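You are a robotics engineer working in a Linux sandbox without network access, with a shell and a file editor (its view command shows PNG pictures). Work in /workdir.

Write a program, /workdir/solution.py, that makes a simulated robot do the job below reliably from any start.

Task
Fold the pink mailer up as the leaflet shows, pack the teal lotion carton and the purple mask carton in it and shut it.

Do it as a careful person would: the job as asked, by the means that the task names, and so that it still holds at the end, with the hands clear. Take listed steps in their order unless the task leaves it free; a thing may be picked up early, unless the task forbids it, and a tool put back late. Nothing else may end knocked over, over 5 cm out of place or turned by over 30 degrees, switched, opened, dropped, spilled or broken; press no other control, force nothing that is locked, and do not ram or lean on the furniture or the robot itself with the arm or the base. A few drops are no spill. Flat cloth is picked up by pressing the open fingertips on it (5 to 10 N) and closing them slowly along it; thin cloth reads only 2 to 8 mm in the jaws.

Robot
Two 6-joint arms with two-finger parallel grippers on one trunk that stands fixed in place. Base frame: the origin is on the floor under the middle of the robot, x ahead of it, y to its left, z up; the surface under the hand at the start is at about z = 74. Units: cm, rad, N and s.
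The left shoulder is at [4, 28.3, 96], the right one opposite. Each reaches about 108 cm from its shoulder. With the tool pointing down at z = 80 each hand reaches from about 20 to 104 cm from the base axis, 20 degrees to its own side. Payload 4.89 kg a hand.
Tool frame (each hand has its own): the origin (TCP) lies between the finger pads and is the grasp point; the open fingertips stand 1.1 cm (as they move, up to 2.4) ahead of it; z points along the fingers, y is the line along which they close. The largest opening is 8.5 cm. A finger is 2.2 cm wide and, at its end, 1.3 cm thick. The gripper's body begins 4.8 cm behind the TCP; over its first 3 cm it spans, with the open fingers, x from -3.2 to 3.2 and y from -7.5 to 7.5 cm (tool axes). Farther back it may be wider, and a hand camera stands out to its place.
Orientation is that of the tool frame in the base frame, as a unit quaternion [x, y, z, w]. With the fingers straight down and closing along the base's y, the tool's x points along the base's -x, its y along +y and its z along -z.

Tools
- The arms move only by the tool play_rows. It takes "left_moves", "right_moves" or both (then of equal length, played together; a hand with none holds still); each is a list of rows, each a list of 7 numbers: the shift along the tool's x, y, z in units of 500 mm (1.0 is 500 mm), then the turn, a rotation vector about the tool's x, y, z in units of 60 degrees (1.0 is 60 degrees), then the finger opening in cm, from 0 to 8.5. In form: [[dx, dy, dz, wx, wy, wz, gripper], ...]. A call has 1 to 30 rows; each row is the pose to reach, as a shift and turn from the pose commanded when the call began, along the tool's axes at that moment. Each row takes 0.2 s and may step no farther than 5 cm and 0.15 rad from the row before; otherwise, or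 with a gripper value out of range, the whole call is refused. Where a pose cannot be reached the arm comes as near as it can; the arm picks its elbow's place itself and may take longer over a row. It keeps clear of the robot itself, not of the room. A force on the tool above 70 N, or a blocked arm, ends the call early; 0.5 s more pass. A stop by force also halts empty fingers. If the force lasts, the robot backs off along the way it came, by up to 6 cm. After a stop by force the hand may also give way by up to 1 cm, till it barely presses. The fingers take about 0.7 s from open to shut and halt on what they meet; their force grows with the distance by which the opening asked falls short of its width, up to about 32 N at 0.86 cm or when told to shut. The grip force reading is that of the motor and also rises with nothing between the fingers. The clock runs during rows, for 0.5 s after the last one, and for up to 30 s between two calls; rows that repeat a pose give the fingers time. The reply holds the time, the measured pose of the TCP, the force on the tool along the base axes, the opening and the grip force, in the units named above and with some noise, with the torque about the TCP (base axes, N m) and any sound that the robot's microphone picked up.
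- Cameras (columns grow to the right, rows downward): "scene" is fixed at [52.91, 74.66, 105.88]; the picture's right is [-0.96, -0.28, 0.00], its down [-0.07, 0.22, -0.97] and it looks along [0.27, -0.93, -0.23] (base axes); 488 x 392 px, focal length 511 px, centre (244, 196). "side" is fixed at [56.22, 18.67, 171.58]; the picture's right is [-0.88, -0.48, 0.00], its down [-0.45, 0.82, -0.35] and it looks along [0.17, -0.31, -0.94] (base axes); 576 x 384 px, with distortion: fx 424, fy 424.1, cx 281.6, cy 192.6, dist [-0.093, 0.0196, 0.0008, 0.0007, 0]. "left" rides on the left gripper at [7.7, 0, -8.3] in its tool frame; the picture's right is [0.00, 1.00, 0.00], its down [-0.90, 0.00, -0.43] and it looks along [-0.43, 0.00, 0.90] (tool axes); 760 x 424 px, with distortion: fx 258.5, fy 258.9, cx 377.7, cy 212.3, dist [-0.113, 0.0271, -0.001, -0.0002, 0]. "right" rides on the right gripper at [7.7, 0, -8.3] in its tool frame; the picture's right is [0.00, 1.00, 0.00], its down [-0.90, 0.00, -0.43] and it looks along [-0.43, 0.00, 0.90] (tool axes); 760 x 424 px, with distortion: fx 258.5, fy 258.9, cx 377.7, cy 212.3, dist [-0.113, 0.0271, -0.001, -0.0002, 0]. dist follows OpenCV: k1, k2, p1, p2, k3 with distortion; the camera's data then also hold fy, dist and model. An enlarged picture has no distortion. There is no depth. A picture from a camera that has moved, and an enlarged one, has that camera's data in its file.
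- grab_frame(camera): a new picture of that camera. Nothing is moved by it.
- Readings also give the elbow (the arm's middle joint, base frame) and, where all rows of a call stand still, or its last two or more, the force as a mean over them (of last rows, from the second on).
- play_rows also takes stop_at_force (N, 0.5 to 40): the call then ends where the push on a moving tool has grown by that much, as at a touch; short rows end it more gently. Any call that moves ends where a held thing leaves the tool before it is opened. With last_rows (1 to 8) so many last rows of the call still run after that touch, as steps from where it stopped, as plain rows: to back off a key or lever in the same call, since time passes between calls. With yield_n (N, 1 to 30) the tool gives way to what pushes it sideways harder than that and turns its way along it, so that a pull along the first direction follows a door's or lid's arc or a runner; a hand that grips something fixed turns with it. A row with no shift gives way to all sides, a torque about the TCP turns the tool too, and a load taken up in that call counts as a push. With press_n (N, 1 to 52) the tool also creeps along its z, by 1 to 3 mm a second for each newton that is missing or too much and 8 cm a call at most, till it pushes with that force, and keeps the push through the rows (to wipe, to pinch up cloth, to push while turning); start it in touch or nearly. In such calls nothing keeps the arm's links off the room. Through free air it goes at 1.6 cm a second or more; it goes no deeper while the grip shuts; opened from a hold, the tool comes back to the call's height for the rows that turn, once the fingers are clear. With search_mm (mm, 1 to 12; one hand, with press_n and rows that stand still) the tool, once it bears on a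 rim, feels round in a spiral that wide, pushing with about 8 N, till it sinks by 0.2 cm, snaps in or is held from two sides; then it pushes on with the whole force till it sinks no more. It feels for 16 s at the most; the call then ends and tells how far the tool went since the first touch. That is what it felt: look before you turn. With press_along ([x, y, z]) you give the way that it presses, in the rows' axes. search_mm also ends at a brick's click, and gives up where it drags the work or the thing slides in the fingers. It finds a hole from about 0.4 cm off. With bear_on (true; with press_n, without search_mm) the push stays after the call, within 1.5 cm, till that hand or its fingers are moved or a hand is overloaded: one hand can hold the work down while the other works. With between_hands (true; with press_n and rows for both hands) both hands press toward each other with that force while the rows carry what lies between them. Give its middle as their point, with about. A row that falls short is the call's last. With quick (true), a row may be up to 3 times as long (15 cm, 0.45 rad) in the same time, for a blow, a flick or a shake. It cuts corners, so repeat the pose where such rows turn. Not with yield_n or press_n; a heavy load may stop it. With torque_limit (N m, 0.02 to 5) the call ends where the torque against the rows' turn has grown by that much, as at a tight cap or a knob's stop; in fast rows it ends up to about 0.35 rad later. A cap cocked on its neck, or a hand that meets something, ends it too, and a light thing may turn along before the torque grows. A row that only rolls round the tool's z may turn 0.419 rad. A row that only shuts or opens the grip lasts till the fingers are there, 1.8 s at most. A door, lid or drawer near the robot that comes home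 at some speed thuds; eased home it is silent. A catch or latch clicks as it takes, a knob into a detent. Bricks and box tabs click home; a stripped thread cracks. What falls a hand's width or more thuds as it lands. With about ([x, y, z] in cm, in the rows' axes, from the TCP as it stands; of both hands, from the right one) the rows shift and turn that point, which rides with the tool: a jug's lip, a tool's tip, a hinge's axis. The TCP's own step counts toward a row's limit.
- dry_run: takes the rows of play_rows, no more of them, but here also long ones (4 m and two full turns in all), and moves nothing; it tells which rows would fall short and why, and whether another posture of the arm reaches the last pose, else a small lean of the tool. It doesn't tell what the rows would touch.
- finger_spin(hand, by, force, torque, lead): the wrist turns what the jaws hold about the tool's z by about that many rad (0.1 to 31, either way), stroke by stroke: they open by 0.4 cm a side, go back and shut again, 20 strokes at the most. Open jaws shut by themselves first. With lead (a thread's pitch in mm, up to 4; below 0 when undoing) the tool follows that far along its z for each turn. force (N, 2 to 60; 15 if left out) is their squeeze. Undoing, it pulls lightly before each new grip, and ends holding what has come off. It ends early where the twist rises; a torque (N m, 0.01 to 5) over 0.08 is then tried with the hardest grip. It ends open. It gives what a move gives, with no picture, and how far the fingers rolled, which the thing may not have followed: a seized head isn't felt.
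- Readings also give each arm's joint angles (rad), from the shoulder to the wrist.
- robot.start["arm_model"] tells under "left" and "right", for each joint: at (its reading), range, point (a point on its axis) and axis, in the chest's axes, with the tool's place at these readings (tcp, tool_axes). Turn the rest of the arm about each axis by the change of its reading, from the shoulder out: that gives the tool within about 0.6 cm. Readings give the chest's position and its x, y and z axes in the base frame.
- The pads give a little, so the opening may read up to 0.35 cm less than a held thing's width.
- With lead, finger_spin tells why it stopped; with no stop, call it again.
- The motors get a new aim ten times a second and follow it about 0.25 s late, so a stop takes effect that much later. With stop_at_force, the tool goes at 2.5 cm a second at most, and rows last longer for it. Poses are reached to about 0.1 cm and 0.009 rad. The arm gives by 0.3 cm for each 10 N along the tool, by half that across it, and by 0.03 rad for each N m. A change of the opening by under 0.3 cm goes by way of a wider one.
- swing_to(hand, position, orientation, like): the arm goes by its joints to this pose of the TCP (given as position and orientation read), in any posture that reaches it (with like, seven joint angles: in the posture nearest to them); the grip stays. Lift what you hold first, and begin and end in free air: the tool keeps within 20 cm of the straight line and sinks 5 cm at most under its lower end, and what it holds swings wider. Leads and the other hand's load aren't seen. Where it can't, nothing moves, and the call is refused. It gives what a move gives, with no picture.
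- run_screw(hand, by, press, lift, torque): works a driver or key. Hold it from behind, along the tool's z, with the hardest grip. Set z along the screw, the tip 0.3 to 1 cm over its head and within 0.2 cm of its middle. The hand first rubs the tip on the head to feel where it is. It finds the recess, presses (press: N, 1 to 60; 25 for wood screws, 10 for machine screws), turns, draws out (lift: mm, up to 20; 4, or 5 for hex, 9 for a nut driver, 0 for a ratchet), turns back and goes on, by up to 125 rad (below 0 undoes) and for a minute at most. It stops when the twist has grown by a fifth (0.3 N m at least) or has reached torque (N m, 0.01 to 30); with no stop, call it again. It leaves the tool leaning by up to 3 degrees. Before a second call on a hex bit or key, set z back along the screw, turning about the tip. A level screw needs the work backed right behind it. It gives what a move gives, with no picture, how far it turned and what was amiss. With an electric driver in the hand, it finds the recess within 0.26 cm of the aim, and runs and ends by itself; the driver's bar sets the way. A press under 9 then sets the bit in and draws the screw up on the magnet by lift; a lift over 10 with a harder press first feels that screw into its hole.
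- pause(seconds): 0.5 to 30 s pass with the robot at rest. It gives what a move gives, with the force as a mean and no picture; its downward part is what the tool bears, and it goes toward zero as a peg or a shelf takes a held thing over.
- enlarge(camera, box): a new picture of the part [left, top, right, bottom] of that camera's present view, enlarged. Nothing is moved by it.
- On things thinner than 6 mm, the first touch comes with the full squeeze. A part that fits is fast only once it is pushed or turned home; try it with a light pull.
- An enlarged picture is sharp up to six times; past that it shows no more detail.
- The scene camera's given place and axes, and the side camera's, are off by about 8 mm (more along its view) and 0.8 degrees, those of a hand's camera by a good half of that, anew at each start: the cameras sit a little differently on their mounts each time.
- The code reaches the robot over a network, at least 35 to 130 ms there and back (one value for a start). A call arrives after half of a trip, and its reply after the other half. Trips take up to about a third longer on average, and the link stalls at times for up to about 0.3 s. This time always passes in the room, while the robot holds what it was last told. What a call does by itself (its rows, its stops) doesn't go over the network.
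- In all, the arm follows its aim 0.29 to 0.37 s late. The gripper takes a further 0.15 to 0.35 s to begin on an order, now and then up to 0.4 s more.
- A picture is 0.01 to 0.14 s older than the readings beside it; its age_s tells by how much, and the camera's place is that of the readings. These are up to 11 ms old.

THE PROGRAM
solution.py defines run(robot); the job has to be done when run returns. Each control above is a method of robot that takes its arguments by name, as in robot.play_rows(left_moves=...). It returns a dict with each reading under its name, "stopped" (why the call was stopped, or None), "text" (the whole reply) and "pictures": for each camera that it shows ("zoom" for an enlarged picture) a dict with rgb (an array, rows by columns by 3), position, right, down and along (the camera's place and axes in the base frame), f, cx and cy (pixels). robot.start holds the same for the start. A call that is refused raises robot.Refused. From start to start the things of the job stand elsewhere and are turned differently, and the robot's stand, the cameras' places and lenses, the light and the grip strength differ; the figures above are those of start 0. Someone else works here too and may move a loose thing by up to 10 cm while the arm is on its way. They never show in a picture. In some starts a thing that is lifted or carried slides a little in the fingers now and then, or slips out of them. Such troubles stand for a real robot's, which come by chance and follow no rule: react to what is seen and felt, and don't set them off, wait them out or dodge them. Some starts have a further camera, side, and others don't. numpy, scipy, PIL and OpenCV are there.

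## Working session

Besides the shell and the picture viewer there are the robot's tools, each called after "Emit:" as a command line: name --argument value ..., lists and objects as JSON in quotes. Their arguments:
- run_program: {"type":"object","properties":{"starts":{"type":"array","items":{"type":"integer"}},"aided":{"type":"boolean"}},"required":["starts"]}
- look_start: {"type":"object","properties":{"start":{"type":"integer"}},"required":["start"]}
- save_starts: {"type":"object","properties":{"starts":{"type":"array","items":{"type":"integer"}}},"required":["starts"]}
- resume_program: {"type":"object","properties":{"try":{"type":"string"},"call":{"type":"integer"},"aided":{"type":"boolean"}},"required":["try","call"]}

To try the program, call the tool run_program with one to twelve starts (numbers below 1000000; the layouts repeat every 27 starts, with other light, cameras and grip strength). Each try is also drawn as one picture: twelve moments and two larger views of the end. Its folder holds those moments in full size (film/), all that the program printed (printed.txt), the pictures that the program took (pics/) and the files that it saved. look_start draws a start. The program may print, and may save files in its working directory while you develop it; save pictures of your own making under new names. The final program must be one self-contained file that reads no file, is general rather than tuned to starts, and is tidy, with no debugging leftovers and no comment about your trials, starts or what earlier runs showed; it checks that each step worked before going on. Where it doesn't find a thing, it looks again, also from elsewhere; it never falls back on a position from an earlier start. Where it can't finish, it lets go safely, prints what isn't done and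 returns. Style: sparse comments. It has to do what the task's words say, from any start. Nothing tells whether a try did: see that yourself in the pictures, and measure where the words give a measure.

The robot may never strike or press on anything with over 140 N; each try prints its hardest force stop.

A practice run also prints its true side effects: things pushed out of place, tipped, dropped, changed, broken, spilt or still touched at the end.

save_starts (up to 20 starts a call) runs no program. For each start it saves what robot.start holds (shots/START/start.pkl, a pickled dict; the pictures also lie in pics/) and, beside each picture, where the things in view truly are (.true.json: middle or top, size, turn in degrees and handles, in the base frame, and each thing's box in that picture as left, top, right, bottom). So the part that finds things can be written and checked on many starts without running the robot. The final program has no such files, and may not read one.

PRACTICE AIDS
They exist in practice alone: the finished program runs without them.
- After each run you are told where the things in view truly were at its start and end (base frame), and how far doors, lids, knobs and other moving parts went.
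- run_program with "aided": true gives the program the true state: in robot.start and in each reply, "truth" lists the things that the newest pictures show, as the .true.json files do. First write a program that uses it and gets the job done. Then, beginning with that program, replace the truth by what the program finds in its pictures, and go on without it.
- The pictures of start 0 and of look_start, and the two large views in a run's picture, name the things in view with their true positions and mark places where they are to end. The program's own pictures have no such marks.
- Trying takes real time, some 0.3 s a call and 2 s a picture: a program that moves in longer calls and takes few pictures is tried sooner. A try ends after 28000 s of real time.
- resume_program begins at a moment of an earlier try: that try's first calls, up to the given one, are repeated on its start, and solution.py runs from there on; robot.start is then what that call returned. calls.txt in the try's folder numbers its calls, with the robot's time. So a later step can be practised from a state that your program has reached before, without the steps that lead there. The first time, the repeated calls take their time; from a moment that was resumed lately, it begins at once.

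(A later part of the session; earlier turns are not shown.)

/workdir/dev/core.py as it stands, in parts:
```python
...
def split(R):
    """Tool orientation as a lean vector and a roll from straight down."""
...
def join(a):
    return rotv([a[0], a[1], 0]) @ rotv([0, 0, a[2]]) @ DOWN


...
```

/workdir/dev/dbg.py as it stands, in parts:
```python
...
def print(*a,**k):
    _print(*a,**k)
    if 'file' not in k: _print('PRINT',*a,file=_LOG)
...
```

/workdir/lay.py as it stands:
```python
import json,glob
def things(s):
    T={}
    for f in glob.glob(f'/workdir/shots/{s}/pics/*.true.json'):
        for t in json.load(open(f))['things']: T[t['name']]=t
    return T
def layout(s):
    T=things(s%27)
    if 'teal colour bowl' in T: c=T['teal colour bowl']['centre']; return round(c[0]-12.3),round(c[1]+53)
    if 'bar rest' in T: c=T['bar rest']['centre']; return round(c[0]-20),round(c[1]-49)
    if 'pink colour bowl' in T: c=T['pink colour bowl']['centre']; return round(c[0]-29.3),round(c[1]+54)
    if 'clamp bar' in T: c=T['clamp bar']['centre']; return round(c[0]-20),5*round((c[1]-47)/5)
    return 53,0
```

```bash
cd /workdir && sed -n 330,680p dev/job.py
```

```text
        view, = self.look(hand)
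        self.stand_by(frame.side)
        x, y = np.meshgrid(np.arange(-7.75, 8, .5), np.arange(-4.75, 5, .5))
        opening = box.origin + np.dstack([x, y, 0 * x + 6.2]) @ box.axes.T
        return sample(view.colours[carton.colour][0], view.project(opening)).sum() / 4 > 6

    def pack(self, carton):
        def packed():
            if self.is_inside(carton, self.locate()):
                return True
            self.find_carton(carton, self.views)

        self.see_carton(carton, self.views, 14)
        self.persist(f'pack the {carton.name}', lambda: self.put_in(carton), packed, 4)
        del self.cartons[carton]

    # Freeing the blank from the leaflet's stand

    def under_stand(self):
        return place_of(self.leaflet).local(MAILER.rim(self.mailer)).T[:2]

    def catch(self, beyond=-.5):
        """Where along the stand the blank reaches under it, and how deep."""
        if self.mailer.get('left inner') or self.mailer.get('right inner'):
            beyond = -1.6
        if self.leaflet:
            x, y = self.under_stand()
            under = (np.abs(x) < LEAFLET.width / 2) & (y > beyond)
            if under.any():
                depth = y[under].max()
                ends = x[under & (y > min(.2, depth - .1)) & ((y < 1.2) | (np.abs(x) > LEAFLET.width / 2 - .7))]
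                middle = (ends.min() + ends.max()) / 2 if len(ends) else x[under].mean()
                return np.clip(x[under][y[under].argmax()], middle - 2, middle + 2), depth

    def catch_point(self):
        return place_of(self.leaflet).at(self.catch()[0], 0, 0)

    def crease(self, wall):
        """Frame on the middle of a wall's crease, its y pointing into the blank."""
        blank, (_, point, (x, y), _) = place_of(self.mailer), PANELS[wall]
        return Place(blank.at(*point, CARD / 2), blank.yaw + np.degrees(np.arctan2(x, -y)))

    def far_wall(self):
        def merit(crease):
            return crease.dir(0, 1, 0) @ (unit(self.catch_point() - crease.origin) + vec(.5, 0, 0))

        return max(HANDLES, key=lambda wall: merit(self.crease(wall)))

    def handle(self, wall):
        """Point of the crease from which the pull is nearly square to the wall."""
        crease, half = self.crease(wall), HANDLES[wall]
        x, y, _ = crease.local(self.catch_point())
        slant = np.tan(np.radians(.3 * wrap(self.leaflet['yaw'] - crease.yaw)))
        low, high = (-half, half - 3.5) if slant > 0 else (3.5 - half, half)
        return Place(crease.at(np.clip(x + y * slant, low, high), 0, 0), crease.yaw)

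    def near_end(self, wall):
        crease = self.crease(wall)
        return Place(crease.at(-HANDLES[wall] * np.clip(8 * crease.dir(1, 0, 0)[0], -1, 1), 0, 0), crease.yaw)

    def see_both(self):
        bent = [{wall: angle} for wall in HANDLES if self.mailer.get(wall) for angle in (55, 18)]
        self.locate(*bent)
        if not self.see_leaflet(self.views):
            self.leaflet = None
            if not any(self.see_leaflet(self.tour(stops)) for stops in (SURVEY[:1], SECOND_SURVEY)):
                self.leaflet = dict(self.home)
                raise Trouble('the leaflet is not seen')

    def track(self, point):
        """A caught blank may creep by itself: look again and note how fast this point of it goes."""
        before, then = point(), self.seen
        if self.see_mailer(self.look()):
            self.speed = (point() - before) / (self.seen - then + .5)
        if np.linalg.norm(self.speed) > 1:
            self.speed = np.zeros(3)
            raise Trouble('the mailer has moved')

    def shortfall(self, wall):
        end = self.near_end(wall)
        return end.at(0, -2.4, 0)[0] + abs(end.dir(1.1, 0, 0)[0]) + .5 - self.edge + 5 * self.speed[0]

    def draw_out(self, wall):
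        """Slide the blank, and the stand with it, until the wall overhangs the table."""
        x, y = Plan.local(place_of(self.leaflet))
        both = Plan.cover(MAILER, self.mailer) | (np.abs(x) < LEAFLET.width / 2) & (y > 0) & (y < LEAFLET.depth)
        swept = np.any([np.roll(both, -cells, 1) for cells in range(0, 2 * int(max(self.shortfall(wall), 0)) + 8, 2)], axis=0)
        for carton, state in list(self.cartons.items()):
            if swept[Plan.cover(carton, state)].any():
                self.set_aside(carton, Plan.distance(swept) < 3)
        for extra in range(3, 11):
            _log('  NOTE draw', wall, self.catch() and round(self.shortfall(wall), 1), self.speed[:2])
            if not self.catch() or self.shortfall(wall) < 0:
                return
            blank = place_of(self.mailer)
            self.slide(Place(blank.origin - vec(1.1 * self.shortfall(wall) + extra + 14 * max(self.speed[0], 0), 0, 0), blank.yaw), caught=True)
            self.leaflet['x'] += (self.mailer['x'] - blank.origin[0]) / 2
            self.see_both()
        raise Trouble('the blank does not slide')

    def take_wall(self, wall, side):
        """Bend the overhanging wall upright and seat the fingertips in its crease, where it cannot pull out."""
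        arms, hand = self.arms, HAND[side]
        arms.go(hand, shifted(on_wall(self.near_end(wall).on(side), 3, .2, 50, OPEN), 9 * UP + 3 * self.speed), step=4.5, settle=1)
        self.track(lambda: self.crease(wall).origin)
        frame = Place(self.near_end(wall).origin + 4 * self.speed, self.crease(wall).yaw, side)
        out = max(.4, (frame.origin[0] + abs(frame.dir(1.1, 0, 0)[0]) + .4 - self.edge) / frame.dir(0, 1, 0)[0] - 3)
        self.mailer[wall] = 100
        arms.go(hand, on_wall(frame, 3, .2, 50, OPEN))
        arms.go(hand, on_wall(frame, out, .2, 50, OPEN), on_wall(frame, .6, 1.5, 50, 7.5), on_wall(frame, 1.4, 2, 50), step=.7, settle=2)
        arms.grip(hand, SHUT)
        seat = Place(np.maximum(frame.origin, [self.edge + 2.5, -99, 0]), frame.yaw, side)
        arms.go(hand, on_wall(frame, 0, 3.4, 90), on_wall(seat, 0, 3.4, 90), step=1, turn=.1)
        self.pinch(hand)
        arms.go(hand, on_wall(seat, 0, 3.4, 90, .9), on_wall(seat, 0, 3.4, 90, .9), on_wall(seat, 0, -.15, 90, .9), step=.5, settle=2)
        self.seat(seat)
        self.move_both(seat.origin - self.near_end(wall).origin)

    def retake_wall(self, frame):
        """Take the raised wall anew, from above or from elsewhere along its crease."""
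        arms, hand, wide = self.arms, HAND[frame.side], on_wall(frame, .7, .6, 85, 8)
        across, _, height = frame.local(arms.fingertips(hand))
        arms.go(hand, shifted(wide, frame.dir(across, 0, 0) if height < 3 else 8 * UP), settle=3)
        arms.go(hand, wide, on_wall(frame, 0, .2, 90), step=1.5, settle=1)
        self.seat(frame)

    def seat(self, frame):
        self.pinch(HAND[frame.side])
        self.arms.go(HAND[frame.side], on_wall(frame, 0, -.1 if frame.origin[0] > self.edge + 1 else .3, 100), turn=.1)
        self.grasp = frame

    def move_both(self, by):
        for state in (self.mailer, self.leaflet):
            state.update(x=state['x'] + by[0], y=state['y'] + by[1])

    def draw_by(self, distance):
        """Move the held blank, and the stand with it, toward the robot."""
        frame = Place(self.grasp.origin - vec(distance, 0, 0), self.grasp.yaw, self.grasp.side)
        self.arms.go(HAND[frame.side], on_wall(self.grasp, 0, .4, 100), on_wall(frame, 0, .4, 100), step=1.2)
        self.seat(frame)

    def watch(self, along):
        """Look at blank and stand while one hand holds the wall."""
        arms, side = self.arms, -self.grasp.side
        board = place_of(self.leaflet).on(side)
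        beside = 13 + max(board.local(self.grasp.origin)[0], side * along)
        for back in (13, 22):
            pose = tip(board.at(beside + back - 13, -back, 5 + back), board.tool(-35, 28), OPEN)
            if arms.move({HAND[side]: [pose]}, settle=2):
                arms.wait(.5)
            arms.aim[HAND[side]] = (*arms.pose(HAND[side]), OPEN)
            views = self.look(HAND[side])
            if self.see_mailer(views, good=.4) and self.see_leaflet(views):
                return
        raise Trouble('the blank and the stand are not both seen')

    def reach_board(self, along, turns):
        """Pose of the free hand on the board; first moves the work to where that is in reach."""
        side = -self.grasp.side
        for nearer in np.arange(min(self.grasp.origin[0] - self.edge - 2.5, 0), 15, 2):
            for lean, twist, height in BOARD_POSES[1::-1] if self.mailer.get('front') else BOARD_POSES:
                pose, by = on_board(self.leaflet, along, height, lean, twist * side, OPEN), vec(-nearer, 0, 0)
                if self.arms.reaches(HAND[side], *[shifted(swung(pose, self.catch_point(), UP, t), by + vec(1, 0, 0)) for t in turns]):
                    if abs(nearer) > .5:
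                        self.draw_by(nearer)
                        self.move_both(by)
                    return shifted(pose, by)
        raise Trouble('the leaflet is out of reach')

    def strain(self, along, slant, twists=(), dwells=()):
        """Draw the held wall back while the free hand stops the board, turned to within this slant of the pull."""
        arms, holder, hand = self.arms, HAND[self.grasp.side], HAND[-self.grasp.side]
        ahead, way = place_of(self.leaflet).dir(0, 1, 0), unit((self.catch_point() - self.grasp.origin) * [1, 1, 0])
        square = np.degrees(np.arcsin(np.cross(ahead, way)[2]))
        goals = [square - np.clip(square, -slant, slant)] + [square + k * np.sign(square) for k in twists]
        pose = self.reach_board(along, (0, *goals[-2:], *goals[1:2]))
        catch, held, limit, dwells = self.catch_point(), shifted(arms.aim[holder], .3 * UP), min(max(self.catch()[1], 1) + 5.5, 10), list(dwells)
        arms.go(hand, shifted(pose, 6 * UP - ahead), shifted(pose, -1.2 * ahead))
        arms.touch(hand, shifted(pose, 1.5 * ahead), step=.5)
        stop, turn, drawn, step, phase, pulls = arms.aim[hand], 0, 0, 1.4, 0, []
        while len(pulls) < 30 and drawn < limit and (phase < len(goals) or dwells):
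            goal = goals[min(phase, len(goals) - 1)]
            turn, drawn = turn + np.clip(goal - turn, -8, 8), drawn + step
            stopped = arms.move({holder: [shifted(held, -drawn * way)], hand: [swung(stop, catch, UP, turn)]}, step=.7, turn=.1, settle=2)
            pulls.append(arms.force(holder) @ way)
            _log(f"  PULL {turn:.0f} {turn:.0f}:{drawn - pulls[-1] / 16:.1f} P{pulls[-1]:.0f},{arms.force(hand) @ way:.0f},{arms.force(hand) @ np.cross(UP, way):.0f},{arms.force(hand)[2]:.0f} g{arms.opening(holder):.2f} M{arms.last[hand + '_moment'][2]:.1f} A{arms.force(holder) @ np.cross(UP, way):.0f}", stopped or '')
            if stopped or arms.opening(holder) > .7:
                self.strength = np.clip(pulls[-1], self.strength - 8, self.strength - 2).clip(30)
            if stopped or not .1 < arms.opening(holder) < 1.3 or len(pulls) > 2 and max(pulls[-2:]) < 5:
                break
            wanted = min(self.strength, 44 + 5 * phase if twists else 99, pulls[-1] if arms.opening(holder) > .6 else 99)
            if 0 < phase < len(goals) and abs(arms.last[hand + '_moment'][2]) > .036 * pulls[-1] > .9:
                goals[phase] = goal = turn
            if turn == goal and (pulls[-1] > wanted - 5 or twists and (phase or len(pulls) > 6)):
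                phase += 1
                if dwells:
                    arms.wait(dwells.pop())
            step = np.clip((wanted - arms.force(holder) @ way) / 16, -.6, 1.1 if pulls[-1] < 22 else .9 if twists else .45)
        _log(_snap(self, holder))
        by, ahead = (max(arms.force(holder) @ way, 0) / 16 * way + arms.aim[holder][0] - held[0]) * [1, 1, 0], rz(turn) @ ahead
        arms.go(holder, shifted(held, by), step=1)
        arms.go(hand, shifted(arms.aim[hand], -1.2 * ahead), shifted(arms.aim[hand], 7 * UP - ahead), step=2)
        self.grasp = Place(self.grasp.origin + by, self.grasp.yaw, self.grasp.side)
        self.mailer.update(state_of(Place(place_of(self.mailer).origin + by, self.mailer['yaw'])))
        self.leaflet.update(state_of(Place(catch + rz(turn * .6) @ (place_of(self.leaflet).origin - catch), self.leaflet['yaw'] + turn * .6)))

    def work_loose(self, wall, levers):
        """Twisting walks the card out; under the stand's corner it only creeps; a hooked tab needs leverage."""
        (along, depth), (x, y) = self.catch(), self.under_stand()
        if wall != 'front' and depth < .4:
            tab = place_of(self.leaflet).local(self.crease(wall).at(0, 37, 0))[0]
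            lever = -self.grasp.side * next(levers)
            _log('  NOTE lever', round(tab, 1), lever)
            self.strain(tab + (lever if abs(tab + lever) < 21 else -lever), 90, dwells=(2, 2))
        elif ((np.abs(np.abs(x) - LEAFLET.width / 2) < .5) & (y > 0)).any():
            _log('  NOTE creep')
            self.strain(np.clip(along, -14.5, 14.5), 27, dwells=(15,) * 8)
        else:
            self.strain(np.clip(along, -15.5, 15.5), 11, twists=(14, -14, 14, -14, 0))

    def pull_free(self):
        """One hand holds the blank by the wall opposite the catch while the other works the stand off it."""
        arms, wall = self.arms, next((wall for wall in HANDLES if self.mailer.get(wall)), self.far_wall())
        raised = self.mailer.get(wall, 0) > 35
        if not raised:
            self.draw_out(wall)
        if not self.catch():
            return
        along, depths, levers = self.catch()[0], [], itertools.cycle((11, 15, 19))
        side = 1 if .8 * place_of(self.leaflet).at(along, -14, 0)[1] > self.handle(wall).origin[1] else -1
        if raised:
            self.retake_wall(self.handle(wall).on(side))
            self.mailer[wall] = 100
        else:
            self.take_wall(wall, side)
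        while True:
            self.watch(along)
            _log('  NOTE held', HAND[side], 't', round(arms.last['time']), self.grasp.origin[:2].round(), self.crease(wall).local(self.grasp.origin)[:2].round(1), 'skew', round(wrap(self.leaflet['yaw'] - self.crease(wall).yaw)), self.catch() and self.crease(wall).local(self.catch_point())[:2].round(1), 'str', round(self.strength))
            if not self.catch() or len(depths) > 7 and self.catch()[1] > depths[-7] - .4:
                break
            along = self.catch()[0]
            depths.append(self.catch()[1])
            if not near(self.handle(wall), self.grasp, 2, 7) or not .15 < arms.opening(HAND[side]) < .6:
                self.retake_wall(self.handle(wall).on(side))
                _log('  NOTE regrip')
            self.work_loose(wall, levers)
        if self.grasp.origin[0] < self.edge + 1:
            self.set_down()
        arms.grip(HAND[side], 8)
        arms.shift(HAND[side], 12 * UP)

    def set_down(self):
        """Bring the held blank back over the table, as far as the stand leaves room, and always far enough to lie there."""
        x, y = self.under_stand()
        room = 30 if self.catch() else -y[np.abs(x) < LEAFLET.width / 2 + 3].max(initial=-30) - 3.5
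        by = max(min(self.edge + 2.5 - self.grasp.origin[0], room), self.edge + 4 - place_of(self.mailer).at(*MIDDLE)[0], 0)
        self.draw_by(-by)
        self.mailer['x'] += by

    def push_leaflet(self):
        ahead = place_of(self.leaflet).dir(0, 1, 0)
        now, goal = ([on_board(state, 13 * side, 4.5, 45) for side in HAND] for state in (self.leaflet, self.home))
        self.arms.both(*([shifted(pose, 8 * UP - 5 * ahead), shifted(pose, -2 * ahead)] for pose in now))
        self.arms.move({h: [a, shifted(b, -.5 * ahead)] for h, a, b in zip(HANDS, now, goal)}, step=1, stop_at_force=20)
        self.leaflet = {**self.home, 'x': (self.home['x'] + self.leaflet['x']) / 2}
        self.arms.both(*([shifted(self.arms.aim[h], by) for by in (-3 * ahead, 8 * UP - 8 * ahead)] for h in HANDS))

    def flatten(self, wall):
        """One fingertip pins the blank while the other rocks down on the wall that served as a handle."""
        blank, overhang = place_of(self.mailer), self.edge - self.crease(wall).origin[0]
        if overhang > 1:
            return self.slide(Place(blank.origin + vec(overhang + 3, 0, 0), blank.yaw))
        frame = self.crease(wall).on(-1 if self.crease(wall).origin[1] > 0 else 1)
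        arms, hand, flat = self.arms, HAND[frame.side], tip(frame.at(0, .8, -.35), frame.tool(0, 0, 90), 7.5)
        way = [swung(flat, frame.at(0, 5.2, 0), np.cross(frame.dir(0, -1, 0), UP), a) for a in (36, 24, 12, 0)]
        arms.go(hand, shifted(way[0], 10 * UP), shifted(way[0], 2 * UP))
        arms.go(hand, *way, step=.6, turn=.08)
        arms.wait(8)
        self.lift_off(hand)

    def free_blank(self):
        def free():
            self.see_both()
            return not self.catch(.3 if self.mailer.get('front') else -.5)

        def back():
            self.see_both()
            return near(place_of(self.leaflet), place_of(self.home), 3.2, 12) or self.leaflet['x'] > self.home['x'] - 1

        if not self.catch():
            return
        try:
            self.persist('free the blank from the leaflet', self.pull_free, free)
        finally:
            if not back():
                self.persist('put the leaflet back', self.push_leaflet, back)
        for wall in HANDLES:
            if self.mailer.get(wall, 0) > 30:
                self.persist('flatten the blank', lambda: self.flatten(wall), lambda: free() and self.mailer[wall] < 30, 4)

    # Moving the mailer

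    def plan_stroke(self, blank, goal, haste=1):
        """Largest part of the way to the goal that two fingertips pressed on the blank can slide it."""
        start, end, turn = blank.at(*MIDDLE), goal.at(*MIDDLE), wrap(goal.yaw - blank.yaw)
        if np.linalg.norm(end - start) > 5 and abs(turn) > 15:
            turn = 0.
        best = None
        for part in np.linspace(1, .1, 10):
            if abs(turn * part) > 62:
                continue
            way = []
            for t in np.linspace(0, part, 9):
                yaw = blank.yaw + turn * t
                way.append(Place(start + (end - start) * t - rz(yaw) @ MIDDLE, yaw))
            tracks = [np.array([w.at(x, y, CARD) for w in way]) for x, y in PRESS_POINTS]
            tracks = [t for t in tracks if t[:, 0].min() > self.edge + 2.5 and t[:, 0].max() < max(self.edge + 30, 86)]
            for a in [t for t in tracks if all(within_reach(-1, p) for p in t)]:
                for b in [t for t in tracks if all(within_reach(1, p) for p in t)]:
                    span = np.linalg.norm(a[0] - b[0])
                    score = part ** haste * min(span, 34) ** 1.5 + .01 * span
                    if (a - b)[:, 1].min() > 15 and (best is None or score > best[0]):
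                        best = score, way, (a, b), turn * part
        if best is None:
            raise Trouble('the blank is out of reach')
        return best[1:]

    def slide(self, goal, caught=False):
        arms, blank = self.arms, place_of(self.mailer)
        way, tracks, turn = self.plan_stroke(blank, goal, 3 if caught else 1)
        ways = []
        for side, track in zip(HAND, tracks):
            rolls = np.linspace(-turn / 2, turn / 2, len(track)) * side
            ways.append([against(p, UP, self.spot.on(side).tool(-45, 24, r)) for p, r in zip(track, rolls)])
        arms.both(*([shifted(w[0], 11 * UP)] for w in ways), settle=2)
        if caught:
            self.track(lambda: place_of(self.mailer).at(*MIDDLE))
            lead = place_of(self.mailer).origin - blank.origin + 4 * self.speed
            ways = [[shifted(p, lead * (1 - k / (len(w) - 1))) for k, p in enumerate(w)] for w in ways]
        else:
            self.confirm()
        arms.both(*([shifted(w[0], 2.5 * UP)] for w in ways), step=2.5)
        if arms.move({h: [shifted(w[0], .6 * UP)] for h, w in zip(HANDS, ways)}, step=1, stop_at_force=5):
            raise Trouble('something lies on the blank')
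        if not (arms.move({h: [shifted(w[0], -.75 * UP)] for h, w in zip(HANDS, ways)}, step=.4, settle=1)
                or arms.move({h: [shifted(p, -.75 * UP) for p in w[1:]] for h, w in zip(HANDS, ways)}, step=.8, settle=1)):
            self.mailer.update(state_of(way[-1]))
        arms.run({h: [shifted(arms.aim[h], rise * UP) for rise in (.75, 1.5, 2.8, 11)] for h in HANDS})

    def bring_to_edge(self):
        def in_place():
```

```bash
cd /workdir && cat rl.sh tab.py mk.sh dev/dbg.py; ls runs | grep -E '^06[1256]' | tr '\n' ' '
```

```text
#!/bin/bash
# rl.sh RUN starts... -> one line per strain round: slip/force per stroke
r=$1; shift; for s in "$@"; do echo == $s; python3 - runs/${r}_start$s/log.txt <<'E'
import sys,re,os
p=[]; leaf=''
for l in open(sys.argv[1]):
    l=' '.join(l.split())
    if l.startswith('PULL'): p.append(l.split()); continue
    if p and not l.startswith('#'):
        k=p if len(p)<=12 else p[:8]+p[8:-2:3]+p[-2:]
        print('    ',len(p),' '.join(f"{q[2]}/{q[3][1:].split(',')[0]}" for q in k),'|',*p[-1][3:7]); p=[]
    if l.startswith('LEAF'): leaf=re.sub(r'^LEAF (True)? ?\[.*?\] ','',l)
    elif l.startswith('NOTE held'): print(l[10:],'L',leaf)
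    elif l.startswith('NOTE'): print(l[5:],leaf if 'draw' in l else '')
    elif l.startswith('PRINT'): print(l[:110])
    elif 'STOP' in l and 'as much as was asked' not in l and 'left the tool' not in l: print('  ',' '.join(l.split()[:3]),l[l.index('STOP'):][:80])
E
done
import sys,re,numpy as np
for d in sys.argv[1:]:
    print('==',d); m=None; out=[]
    for l in open(f'runs/{d}/log.txt'):
        g=re.match(r'#\d+ t(\d+)',l)
        if g: t=int(g[1])
        g=re.match(r'\s+SEE True n\d.*?s \[(\S+) (\S+)\] (\S+) ?(.*)',l)
        if g: m=[float(g[i]) for i in (1,2,3)]
        g=re.match(r'\s+LEAF True \[.*?\] \[(\S+) (\S+)\] (\S+)',l)
        if g and m:
            L=[float(g[i]) for i in (1,2,3)]; a=np.radians(m[2]); b=np.radians(L[2])
            c=[]
            for s in (1,-1):
                p=np.array(m[:2])+s*21.5*np.array([np.cos(a),np.sin(a)])-L[:2]
                c.append((p@[-np.sin(b),np.cos(b)],p@[np.cos(b),np.sin(b)]))
            y,x=max(c); out.append(f't{t}:({x:.1f},{y:.1f}|{(L[2]-m[2])%180-90:.0f})')
    print(' '.join(out))
#!/bin/bash
# mk.sh FIRST LAST [job.pkl] -> debug build ; mk.sh final
cd /workdir
if [ "$1" = final ]; then cat dev/core.py dev/see.py dev/job.py | grep -v "^ *_log(" > solution.py; else
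cat dev/core.py dev/see.py dev/job.py dev/dbg.py > solution.py
python3 - "$@" >> solution.py <<'P'
import sys,zlib
import os; a=sys.argv; print(f'FIRST,LAST,MAXCALLS,MAXTIME={a[1]},{a[2]},{os.environ.get("N",900)},{os.environ.get("T",9999)}')
print('import zlib; RESUME=zlib.decompress(%r)'%zlib.compress(open(a[3],'rb').read()) if len(a)>3 else 'RESUME=None')
P
fi
python3 -m py_compile solution.py


# ---- debug layer
import sys as _sys, pickle as _pickle, time as _time
np.set_printoptions(precision=2, suppress=True, linewidth=170)
_LOG=open('log.txt','w',buffering=1); _T={}; _CALLS=[0]; _NOW=[0]
_SH={'front wall':'F','back wall':'B','lid':'L','tuck flap':'T','right front ear':'rfe','left front ear':'lfe','right back ear':'rbe','left back ear':'lbe','right outer wall':'ro','left outer wall':'lo','right wall top':'rt','left wall top':'lt','right inner wall':'ri','left inner wall':'li','left lid wing':'lw','right lid wing':'rw'}
_ME={'front':'F','back':'B','lid':'L','flap':'T','right front ear':'rfe','left front ear':'lfe','right back ear':'rbe','left back ear':'lbe','right outer':'ro','left outer':'lo','right top':'rt','left top':'lt','right inner':'ri','left inner':'li','left wing':'lw','right wing':'rw'}
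def _log(*a): print(*a,file=_LOG)
def _truth(r):
    t=r.get('truth') or []
    if isinstance(t,dict): t=t.get('things',t)
    return {x['name'].replace('pink mailer ',''):x for x in t}
def _tstr(T):
    m=T.get('pink mailer')
    return (f"{m['centre']} {m['yaw']:.0f} t{m['tilt']:.0f} " if m else '')+' '.join(f"{s}={T[k]['now']:.0f}" for k,s in _SH.items() if k in T and abs(T[k]['now'])>.9)
def _cstr(T): return ' '.join(f"{k[:4]}{v['centre']}{v['yaw']:.0f}t{v['tilt']:.0f}" for k,v in T.items() if 'carton' in k)
def _where():
    f=_sys._getframe(2)
    while f and not isinstance(f.f_locals.get('self'),Job): f=f.f_back
    return f'{f.f_code.co_name}:{f.f_lineno}' if f else '?'
class _Spy:
    def __init__(s,r): s._r=r; s.start=r.start; s.Refused=r.Refused
    def __getattr__(s,n):
        def call(**k):
            if _CALLS[0]>MAXCALLS or _NOW[0]>MAXTIME: raise SystemExit('call limit')
            _CALLS[0]+=1; r=getattr(s._r,n)(**k); T=_truth(r); _NOW[0]=r.get('time',_NOW[0])
            if n=='grab_frame': _T.update(T)
            elif n=='dry_run': _log(f'#{_CALLS[0]} dry',_where(),*k,r['text'][:110].replace('\n',' '))
            elif n!='enlarge':
                w=_where(); f=' '.join(f"{h[0]}F{np.round(r.get(h+'_mean force',r[h+'_ft_force']),0)}g{r[h+'_opening']:.2f}" for h in HANDS)
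                z=' '.join(f"{h[0]}{np.round(r[h+'_position'],1)}" for h in HANDS if h+'_moves' in k)
                _log(f"#{_CALLS[0]} t{r['time']:.0f} {w} {z} {f} | {_tstr(T)}",_cstr(T) if w[:3] in('pic','par','put') else '',r.get('heard') or '',('STOP '+r['stopped'][:90]) if r['stopped'] else '',*[x[:60] for x in r if 'reach' in x])
            return r
        return call
_fit=fit; _Q=[]
def fit(shape,views,guess,spread,*a,**k):
    st,q=_fit(shape,views,guess,spread,*a,**k); _Q.append(round(float(q),2)); return st,q
def _mstr(m): return f"[{m['x']:.2f} {m['y']:.2f}] {wrap(m['yaw']):.1f} "+' '.join(f"{s}={m[k]:.0f}" for k,s in _ME.items() if abs(m.get(k,0))>.9)
def _wrap(name,after):
    old=getattr(Job,name)
    def new(self,*a,**k):
        _Q.clear(); t=_time.time(); r=old(self,*a,**k); after(self,r,a,_time.time()-t); return r
    setattr(Job,name,new)
def _m(self,r,a,dt):
    _log(f'  SEE {r} n{len(a[0])} q{_Q} {dt:.1f}s',_mstr(self.mailer),'\n   TRUE',_tstr(_T))
def _c(self,r,a,dt):
    c=self.cartons[a[0]]; t=_T.get(a[0].name,{})
    _log(f"  SEE {a[0].colour} {r} q{_Q} [{c['x']:.2f} {c['y']:.2f}] {c['yaw']:.1f} TRUE",t.get('centre'),t.get('yaw'))
_wrap('see_leaflet',lambda s,r,a,dt:_log('  LEAF',r,_Q,s.leaflet and _mstr(s.leaflet),s.catch() and np.round(s.catch(),1))); _wrap('see_mailer',_m); _wrap('see_carton',_c)
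_wrap('survey',lambda s,r,a,dt:_log('  SURVEY',_Q,_mstr(s.mailer),'edge',round(s.edge,2),'centre',s.spot.origin[1],*[c.mount for c in s.cameras.values()]))
def _snap(job,h):
    job.robot.grab_frame(camera='scene'); v=job.look(h); st,q=_fit(MAILER,v,job.mailer,looseness(job.mailer))
    return f'  SNAP #{_CALLS[0]} q{q:.2f} {_mstr(st)} TRUE {_tstr(_T)}'
_print=print; _NP=[0]
def print(*a,**k):
    _print(*a,**k)
    if 'file' not in k: _print('PRINT',*a,file=_LOG)
def _save(job,k):
    d={n:v for n,v in job.__dict__.items() if n in('top','mailer','edge','clutter','leaflet','home')}
    d['cams']={h:(c.mount,c.white) for h,c in job.cameras.items()}; d['cartons']={c.colour:v for c,v in job.cartons.items()}
    d['spot']=job.spot and (job.spot.origin,job.reversed.origin); _pickle.dump(d,open(f'job{k}.pkl','wb'))
_run=run
def run(robot):
    steps=Job.steps
    def some(job):
        if RESUME:
            d=_pickle.loads(RESUME); cams=d.pop('cams'); job.__dict__.update(d)
            for h,(m,w) in cams.items(): job.cameras[h].mount,job.cameras[h].white=m,w
            job.cartons={c:d['cartons'][c.colour] for c in (TEAL,PURPLE) if c.colour in d['cartons']}
            job.spot,job.reversed=Place(d['spot'][0],-90),Place(d['spot'][1],90); job.locate()
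        for k,(what,step) in enumerate(steps(job)):
            if FIRST<=k<=LAST:
                _save(job,k); _log(f'=== step {k} {what} after call {_CALLS[0]}'); yield what,step
        _save(job,LAST+1)
    Job.steps=some
    _run(_Spy(robot))
061_start0 061_start13 061_start14 061_start17 061_start18 061_start21 061_start22 061_start23 061_start4 061_start6 062_start0 062_start13 062_start14 062_start17 062_start18 062_start23 062_start4 062_start6 065_start0 065_start13 065_start14 065_start17 065_start18 065_start23 065_start31 065_start4 065_start41 065_start45 066_start0 066_start13 066_start14 066_start17 066_start18 066_start22 066_start23 066_start31 066_start4 066_start40 066_start41 066_start49 
```

```bash
cd /workdir && ./rl.sh 066 22 49 | cut -c1-190 | awk '/^==/{n=0} n++<22'; python3 tab.py 062_start4 062_start14 062_start18 061_start14 065_start14 065_start31 066_start18 2>&1 | cut -c1-400
```

```text
== 22
draw front 23.4 [0. 0.] [104.56 -4.41] -90.8 [-5.9 7.4]
draw front 9.6 [ 0.17 -0.2 ] [90.74 -2.74] -87.1 [-6. 6.4]
draw front 3.8 [ 0.4 -0.04] [83.89 -2.62] -89.7 [-5.5 6.2]
draw front -1.1 [ 0.44 -0. ] [79.18 -4.25] -94.6 [-5.1 6. ]
PRINT free the blank from the leaflet: the card is not between the fingers
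draw front 16.1 [ 0.49 -0.05] [98.39 -4.35] -97.9 [-4.8 3.6]
draw front -3.0 [ 0.46 -0.08] [77.68 -0.93] -88.6 [-4.6 5.6]
right t 196 [56. -0.] [-5.7 -0.7] skew -26 [ 4.2 26.7] str 56 L [85.28 0.71] -86.6 [-3.9 5.2]
regrip 
     10 7:0.5/15 7:0.8/27 7:1.2/36 7:1.4/40 15:1.3/46 7:1.6/40 4:2.1/47 12:2.2/45 4:2.3/44 12:2.2/44 | P44,-48,2,20 g1.20 M-1.9 A-3
right t 229 [58. -6.] [-0.5 -0.7] skew -23 [ 3.3 27.9] str 41 L [85.15 0.15] -83.1 [-4.8 4.4]
     9 4:0.2/19 4:0.4/34 4:0.6/38 12:0.5/42 4:0.6/39 1:0.7/38 9:0.6/38 1:0.6/38 9:0.6/39 | P39,-41,1,11 g0.61 M-1.6 A-4
right t 252 [57. -6.] [-0.5 -0.8] skew -23 [ 3.3 27.9] str 41 L [84.67 0.13] -82.9 [-4.8 4.4]
     9 5:0.2/20 5:0.4/33 5:0.6/38 13:0.6/41 5:0.7/39 2:0.7/38 10:0.7/39 2:0.7/39 10:0.7/39 | P39,-40,1,11 g0.61 M-1.6 A-3
right t 276 [57. -7.] [-0.5 -0.8] skew -23 [ 3.3 27.9] str 41 L [84.10 -0.18] -83.1 [-4.7 4.4]
     9 4:0.1/21 4:0.3/35 4:0.4/39 12:0.4/41 4:0.5/39 1:0.5/38 9:0.5/39 1:0.6/38 9:0.5/38 | P38,-39,0,12 g0.61 M-1.7 A-3
right t 299 [56. -7.] [-0.6 -0.7] skew -23 [ 3.3 27.9] str 41 L [83.47 -0.44] -83.1 [-4.7 4.4]
     9 4:0.1/21 4:0.4/34 4:0.5/39 12:0.4/41 4:0.5/40 1:0.4/41 9:0.5/40 1:0.6/40 9:0.5/42 | P42,-41,0,13 g0.60 M-1.7 A-2
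right t 323 [56. -7.] [-0.7 -0.7] skew -23 [ 3.3 27.9] str 41 L [83.04 -0.72] -83.2 [-4.6 4.4]
     9 4:0.1/21 4:0.4/34 4:0.5/39 12:0.4/41 4:0.6/38 1:0.6/38 9:0.6/39 1:0.6/38 9:0.6/38 | P38,-40,1,10 g0.62 M-1.6 A-4
right t 349 [56. -7.] [-0.6 -0.8] skew -23 [ 3.3 27.9] str 41 L [83.13 -0.80] -83.1 [-4.5 4.4]
== 49
draw front 23.5 [0. 0.] [105.31 -4.37] -92.7 [-6.4 6.4]
draw front 9.5 [ 0.14 -0.23] [90.76 -2.49] -87.2 [-6. 6.3]
draw front 3.7 [ 0.14 -0.23] [84.87 -0.59] -83.3 [-5.6 6.2]
draw front 8.1 [ 0.14 -0.23] [89.99 -0.43] -87.4 [-5.4 5.7]
draw front 3.0 [ 0.14 -0.23] [85.08 1.02] -83.5 [-5. 5.4]
PRINT free the blank from the leaflet: the mailer is not found in the shape expected
PRINT fold the back wall up: the mailer is not found in the shape expected
PRINT Stopped: the mailer is not found in the shape expected. Not done: fold the back wall up.
== 062_start4
t34:(-4.2,3.0|22) t51:(-4.2,3.3|22) t79:(-4.2,3.7|21) t133:(-4.3,2.7|27) t163:(-5.0,2.7|26) t178:(-5.0,3.0|26) t192:(-4.5,2.8|28) t217:(-5.7,4.5|14) t231:(-5.8,4.4|13) t289:(-6.3,3.4|9) t338:(-6.5,4.7|8) t402:(-6.7,5.6|1)
== 062_start14
t35:(3.0,3.3|17) t50:(3.0,3.7|18) t75:(3.3,4.1|16) t130:(3.2,2.7|29) t185:(-5.9,1.4|36) t236:(-6.1,0.7|38)
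== 062_start18
t36:(17.7,1.0|19) t60:(18.2,1.9|18) t114:(17.8,2.4|11) t168:(17.7,2.5|8) t188:(17.6,2.8|6) t245:(17.4,2.9|2) t300:(17.2,3.2|-4) t326:(16.9,3.3|-4) t339:(17.1,3.5|-4) t400:(17.2,3.4|-10)
== 061_start14
t35:(3.0,3.2|17) t51:(3.1,3.5|18) t76:(3.0,4.4|14) t127:(3.0,1.9|21) t171:(2.1,0.6|32) t218:(1.1,2.7|28) t266:(-1.4,0.8|37) t318:(-1.4,0.8|36) t369:(-1.5,0.8|36) t417:(-2.7,1.1|35) t430:(-2.6,1.4|34) t445:(-2.4,1.5|35) t487:(-3.1,1.3|32) t539:(-4.3,0.4|38) t588:(-5.6,1.1|38) t634:(-6.2,1.5|30) t677:(-6.9,0.9|31)
== 065_start14
t34:(2.9,3.3|16) t49:(3.1,3.7|18) t73:(3.1,4.1|16) t112:(2.0,0.5|-16) t174:(5.4,0.1|-20) t206:(6.5,0.9|-5) t226:(6.3,2.6|-8) t279:(6.9,5.4|0) t294:(7.3,5.4|1) t312:(7.0,5.4|0) t326:(7.3,5.5|1)
== 065_start31
t35:(-4.3,3.1|22) t53:(-4.3,3.5|21) t77:(-4.0,3.6|20) t106:(-5.2,0.8|-20) t161:(-2.8,0.7|-36) t191:(0.3,1.8|-6) t210:(-0.0,3.3|-11)
== 066_start18
t37:(17.8,1.0|19) t65:(18.3,1.7|18) t225:(17.8,1.1|14) t381:(17.7,0.9|10)
```

```bash
cd /workdir && python3 tab.py 066_start4 066_start14 066_start41 | cut -c1-400; ./rl.sh 066 4 41 | cut -c1-200 | awk '/^==/{n=0} n++<24'; cat t23.py | head -40; grep -n "LEAFLET" dev/see.py | head; sed -n '/^class Leaflet/,/^$/p' dev/see.py
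```

```text
== 066_start4
t36:(-4.2,3.0|22) t59:(-4.2,3.6|22) t125:(-5.2,2.4|21) t156:(-5.5,0.9|-25) t204:(-3.6,-0.3|1) t237:(-3.6,-0.3|1) t264:(-3.7,-0.3|1) t290:(-3.8,-0.3|0) t315:(-3.8,-0.3|0) t342:(-3.9,-0.3|0) t366:(-4.0,-0.3|1) t392:(-4.0,-0.3|0) t401:(-4.5,-0.7|1) t414:(-4.0,-0.4|1)
== 066_start14
t36:(3.0,3.2|17) t53:(3.1,3.6|18) t77:(3.0,4.4|14) t122:(1.6,0.7|-16) t166:(1.5,0.7|21) t200:(0.2,1.6|-1) t240:(-0.1,0.6|28) t285:(-1.3,-0.2|1) t329:(-1.2,-0.4|1)
== 066_start41
t34:(3.1,3.5|16) t49:(3.2,3.7|17) t74:(3.0,4.7|11) t116:(2.4,0.7|-15) t156:(1.7,1.3|16) t194:(0.9,1.2|-0) t231:(0.2,0.7|30) t281:(-1.6,-0.2|1) t316:(-1.4,-0.4|1)
== 4
draw left inner 4.1 [0. 0.] [92.63 -15.94] -88.8 [-7.5 3.2]
draw left inner -0.5 [ 0.05 -0.01] [87.00 -15.63] -86.3 [-7.3 4.7]
left t 59 [56. -3.] [2.5 0. ] skew 22 [-1.7 32.6] str 56 L [88.48 -16.03] -85.8 [-7.4 5.3]
regrip 
creep 
     13 0:0.2/19 0:0.5/32 0:0.7/37 0:1.2/36 0:1.8/32 0:2.2/33 0:2.5/36 0:2.7/40 0:2.9/43 0:3.9/46 0:4.7/36 | P36,-36,-4,23 g1.96 M0.1 A3
left t 125 [52. 2.] [-1.5 -0. ] skew 21 [-1.7 33.9] str 38 L [84.83 -16.54] -87.3 [-8. 4.]
     12 -8:0.3/18 -9:1.2/22 -9:1.6/31 -9:1.7/36 -17:2.0/33 -25:2.5/30 -33:3.0/30 -34:3.2/34 -26:3.3/36 -34:4.3/22 -26:4.8/31 -20:4.4/43 | P43,-45,3,12 g0.39 M-1.7 A-4
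left t 156 [51. 3.] [-3.7 -0.1] skew -25 [ 3.3 34.6] str 38 L [81.59 -14.84] -131.9 [-1.5 2.8]
regrip 
     17 8:0.3/18 10:0.8/27 10:1.3/31 10:1.4/35 18:1.7/34 26:2.1/31 34:2.6/30 35:2.8/34 27:3.0/36 19:4.1/30 27:4.1/37 19:3.8/42 21:3.8/38 | P38,-38,-3,4 g0.32 M1.2 A4
left t 204 [52. -0.] [0.5 0. ] skew 1 [-3.3 37.4] str 38 L [87.06 -13.74] -105.6 [-7. -0.3]
regrip 
lever -3.7 11 
     5 0:0.6/13 0:1.0/24 0:1.1/29 0:1.3/33 0:1.4/38 | P38,-34,5,14 g0.38 M0.9 A-8
left t 237 [54. 3.] [-2.4 -0. ] skew 1 [-2. 37.4] str 38 L [88.77 -12.78] -105.0 [-5.7 -0.3]
lever -3.7 15 
     6 0:0.6/13 0:1.0/24 0:1.3/26 0:1.4/31 0:1.6/36 0:1.7/37 | P37,-34,6,14 g0.37 M1.1 A-8
left t 264 [54. 4.] [-2.5 -0.4] skew 1 [-2. 37.4] str 38 L [89.13 -11.84] -103.8 [-5.7 -0.3]
lever -3.7 19 
     5 0:0.8/9 0:1.4/17 0:1.9/27 0:1.9/34 0:2.1/36 | P36,-32,9,12 g0.41 M1.1 A-12
left t 290 [54. 4.] [-2.7 -0.5] skew 1 [-2. 37.4] str 38 L [88.94 -11.20] -103.3 [-5.8 -0.3]
lever -3.8 11 
== 41
draw right inner 1.8 [0. 0.] [99.44 12.55] -98.8 [0.4 3.7]
draw right inner 0.5 [0. 0.] [96.35 12.34] -99.8 [0.2 4.7]
draw right inner -2.0 [0.04 0.01] [93.19 12.04] -99.5 [0.2 5.1]
left t 74 [66. 20.] [ 1.6 -0.3] skew 11 [-1.9 31.9] str 56 L [96.41 10.04] -103.4 [0.1 5.6]
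regrip 
     13 0:0.6/12 0:0.9/26 0:1.2/35 0:1.7/36 0:2.2/36 0:2.5/39 -8:3.2/33 -16:4.0/35 -23:4.9/34 -15:6.9/43 -9:7.1/52 | P52,-46,2,17 g0.82 M-1.8 A-6
left t 116 [52. 25.] [-3.4 -0.3] skew -15 [ 3.5 35.5] str 52 L [86.01 8.87] -129.2 [6.1 1.8]
regrip 
     11 0:0.5/14 0:1.1/23 0:1.5/31 0:2.0/36 0:2.1/41 8:2.4/40 16:2.9/41 24:3.7/36 16:4.0/44 24:4.4/45 16:4.5/50 | P50,-51,-2,17 g0.77 M1.9 A3
left t 156 [56. 23.] [ 1.9 -0. ] skew 17 [-2.4 35. ] str 50 L [89.12 11.23] -97.9 [-1.2 2.6]
regrip 
     10 -3:0.5/15 -3:1.0/24 -3:1.4/32 -3:1.9/36 -3:2.2/39 -11:2.7/36 -19:3.3/38 -27:4.4/32 -28:5.1/35 -20:5.3/45 | P45,-45,1,18 g0.49 M-1.4 A-2
left t 194 [49. 28.] [-0.7 -0.6] skew 0 [ 2. 35.9] str 50 L [81.95 12.82] -114.6 [2.9 1.2]
regrip 
     9 0:0.5/15 0:0.8/27 0:1.3/34 0:1.4/41 8:1.8/38 14:2.3/41 6:3.3/32 14:3.6/42 6:3.8/47 | P47,-47,-5,18 g0.60 M1.5 A4
left t 231 [52. 27.] [ 3.7 -0.1] skew 30 [-3.1 34.5] str 50 L [86.53 13.94] -86.0 [-3.8 3. ]
regrip 
     16 -8:0.5/15 -15:1.3/20 -15:1.8/29 -15:2.2/37 -15:2.4/41 -23:2.9/36 -31:3.3/42 -39:3.9/39 -40:5.1/31 -32:4.9/50 -24:4.6/51 -26:4.6/48 | P48,-51,5,12 g0.59 M-1.9 A-5
left t 281 [45. 32.] [-0.2 0. ] skew 1 [-4.6 37.2] str 48 L [77.60 13.48] -116.2 [-6.2 -0.1]
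regrip 
lever -1.6 11 
     5 0:0.7/11 0:1.1/22 0:1.7/31 0:1.9/34 0:2.0/34 | P34,-32,7,11 g0.64 M0.9 A-10
left t 316 [64. 35.] [-2.8 -0. ] skew 1 [-3.8 37.5] str 48 L [95.40 14.55] -115.8 [-5.2 -0.4]
__name__='x'; exec(open('clr.py').read())
from lay import things,layout
import pickle; L=pickle.load(open('leaflets.pkl','rb'))
from PIL import Image,ImageDraw
W=Image.new('RGB',(1500,1000),'white'); D=ImageDraw.Draw(W); k=9
for n,s in enumerate((13,17,18,0,4,6,14,22,23)):
    m=things(s)['pink mailer']; st=dict(x=m['centre'][0],y=m['centre'][1],z=74,yaw=m['yaw']); B=place_of(dict(L[s],z=74)); P=place_of(st)
    ox,oy=250+500*(n%3),100+333*(n//3); f=lambda x,y:(ox+k*x,oy-k*y)
    for name,(par,pt,ax,out) in PANELS.items():
        pts=[B.local(P.at(x,y,0))[:2] for x,y in out]
        if max(p[1] for p in pts)>-20: D.polygon([f(x,max(y,-25)) for x,y in pts],outline='red')
    D.line([f(-21,10),f(-21,0),f(21,0),f(21,10)],fill='blue'); D.line([f(-12.6,10),f(-12.6,0)],fill='green'); D.line([f(12.6,10),f(12.6,0)],fill='green')
    D.text((ox,oy-90),str(s),fill='black')
W.save('m.png')
108:MAILER, LEAFLET = Mailer('pink', CARD), Leaflet('pink')
class Leaflet(Shape):
    """The three largest drawings on the sloping board; its origin is the middle of the lower edge."""
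    width, depth, slope = 42, 18, 61
    drawings = ([(4.3, 1), (15.7, 1), (15.7, 7.8), (4.3, 7.8)],
                [(-15.3, 6.4), (-12.3, 8.5), (-5.2, 5.8), (-5.2, 3.2), (-8.1, 1.1), (-15.3, 3.8)],
                [(.2, 14.6), (2.8, 16.7), (9.2, 14.5), (9.2, 12.2), (6.6, 10.2), (.2, 12.6)])
```

```bash
cd /workdir && for d in runs/05[4-9]_start* runs/06[0-6]_start*; do [ -f $d/log.txt ] || continue; s=$(grep -E '^ +LEAF True' $d/log.txt | sed -E 's/.*\[ *(-?[0-9.]+) +(-?[0-9.]+) *\]$/\1,\2/' | grep -E '^-?[0-9.]+,' | tr '\n' ' '); python3 - "$d" "$s" <<'E'
import sys
v=[tuple(map(float,p.split(','))) for p in sys.argv[2].split()]
if v:
    x=[a for a,b in v]
    if max(x)-min(x)>7: print(sys.argv[1][5:],' '.join(f'{a:.0f}/{b:.1f}' for a,b in v)[:230])
E
done; python3 t23.py
```

```text
054_start0 -3/3.5 -3/3.8 -3/3.8 -3/5.4 -3/5.3 -2/5.2 -3/5.2 1/5.3 6/4.0 6/4.7 6/5.2 5/4.9 5/5.3 5/4.4 4/4.5 3/4.0 5/4.5 2/4.5
054_start23 -1/1.4 -6/0.9 -6/1.8 -7/1.6 -8/3.3 -8/2.9 -8/2.9 -9/3.3 -8/3.0 -9/3.3 -9/3.0 -9/3.0 -9/3.3 -9/3.0 -9/3.0 -9/3.0 -10/3.0 -9/3.3 -10/3.0 -10/3.3 -10/3.0 -9/3.3 -10/3.2
057_start0 -3/3.5 -3/3.8 -3/3.9 10/2.6
060_start14 2/3.7 2/4.6 2/5.0 2/5.5 2/4.4 -6/4.3
060_start23 -2/1.4 -8/0.4 -8/0.9 -8/1.1 -8/1.5 -8/2.3 -9/3.0 -9/3.0 -8/3.4 -9/3.0 -9/3.0 -10/3.0 -10/3.0 -10/3.0 -10/3.1 -10/3.1 -10/3.1
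060_start6 8/2.0 7/2.9 7/3.2 7/3.3 -2/1.8 -2/2.9 -5/1.7
061_start0 -4/3.5 -5/3.8 -5/4.0 0/2.1 3/1.8 4/1.6 5/1.9 6/1.9 7/1.9 8/1.9 12/2.3 8/2.4 10/1.7 10/1.5 10/1.5 10/1.4 10/1.4 10/1.4
061_start14 2/3.7 2/4.5 2/4.9 2/5.5 2/3.6 -1/3.0 -0/4.9 -4/3.6 -4/3.5 -4/3.4 -6/3.7 -5/3.9 -8/4.2 -6/3.7 -7/3.3 -12/3.9 -8/3.8 -9/3.2
061_start21 13/0.9 12/0.4 12/0.4 13/0.4 13/0.4 5/0.8
061_start23 -2/1.4 -8/0.9 -8/1.3 -8/2.8 -8/3.0 -9/3.0 -10/3.1 -10/3.0 -10/2.8 -10/2.6 -10/2.4 -10/2.1 -11/1.8 -11/1.3 -11/0.9 -13/0.6 -15/0.2
061_start6 8/2.0 7/2.7 7/3.2 4/1.7 3/1.0 -2/1.7 -4/2.4 -8/2.2 -9/2.9 -10/2.4 -14/2.4 -14/2.4 -11/1.7 -15/1.4 -14/1.9 -11/1.8 -15/1.6 -14/2.2 -12/1.1 -15/1.2 -15/1.3 -15/1.2
062_start0 -2/3.5 -2/3.8 -2/3.8 17/2.8 21/1.1 19/5.1 20/4.5 20/4.3 20/3.7
062_start14 0/3.7 0/4.6 -0/5.0 0/5.3 -0/4.9 -10/4.2 -10/3.5
062_start23 -0/1.4 -8/0.9 -8/1.5 -8/2.5 -8/3.1 -8/2.9 -9/2.0
062_start6 6/2.0 5/2.8 6/3.2 -17/3.1 -18/4.1 -17/1.7 -14/1.6 -12/1.5 -9/1.0 -8/1.3 -8/1.0 -8/1.6
063_start0 -2/3.5 -3/3.8 -4/5.4 5/-0.3 4/-0.2 1/-0.3 3/-0.3
063_start14 0/3.7 0/4.5 0/5.0 0/5.3 6/1.9 -2/2.3 -4/-0.2 -4/-0.4 -4/-0.5
063_start23 -0/1.4 -8/0.8 -8/1.3 -8/2.5 -8/3.1 -8/3.1 -8/3.0 -10/2.4 -10/2.5 -11/1.2 -12/0.6 -2/-0.5
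065_start14 0/3.7 0/4.5 0/5.0 0/5.3 6/1.8 10/1.7 9/1.3 9/3.2 5/5.3 5/5.5 5/5.4 5/5.6
065_start23 -0/1.4 -8/0.7 -8/1.2 -8/2.3 -8/3.0 -8/2.9 -10/1.7
065_start31 -8/3.3 -7/4.8 -8/5.1 -7/5.1 -1/2.4 1/3.4 2/2.2 2/4.1
065_start4 -8/3.2 -7/4.6 -7/5.0 -7/5.3 -1/2.3 -1/3.0 -0/2.4 -0/4.0
066_start14 0/3.7 0/4.6 -0/5.0 -0/5.5 5/1.9 -3/2.3 2/1.7 -4/2.8 -6/-0.2 -4/-0.4
066_start23 -0/1.4 -8/0.9 -8/1.5 -8/2.5 -8/3.0 -8/3.0 -11/1.1 -10/0.1 -4/0.0 -4/0.0
066_start31 -8/3.3 -7/4.8 -8/5.2 -8/3.9 -1/2.7 -8/2.3 0/3.1 -6/-0.3 -6/-0.3 -4/-0.4 -6/-0.3 -4/-0.4 -4/-0.4
066_start41 0/3.7 0/4.7 0/5.1 0/5.6 6/1.8 -1/2.6 3/1.2 -4/3.0 -6/-0.1 -5/-0.4
```

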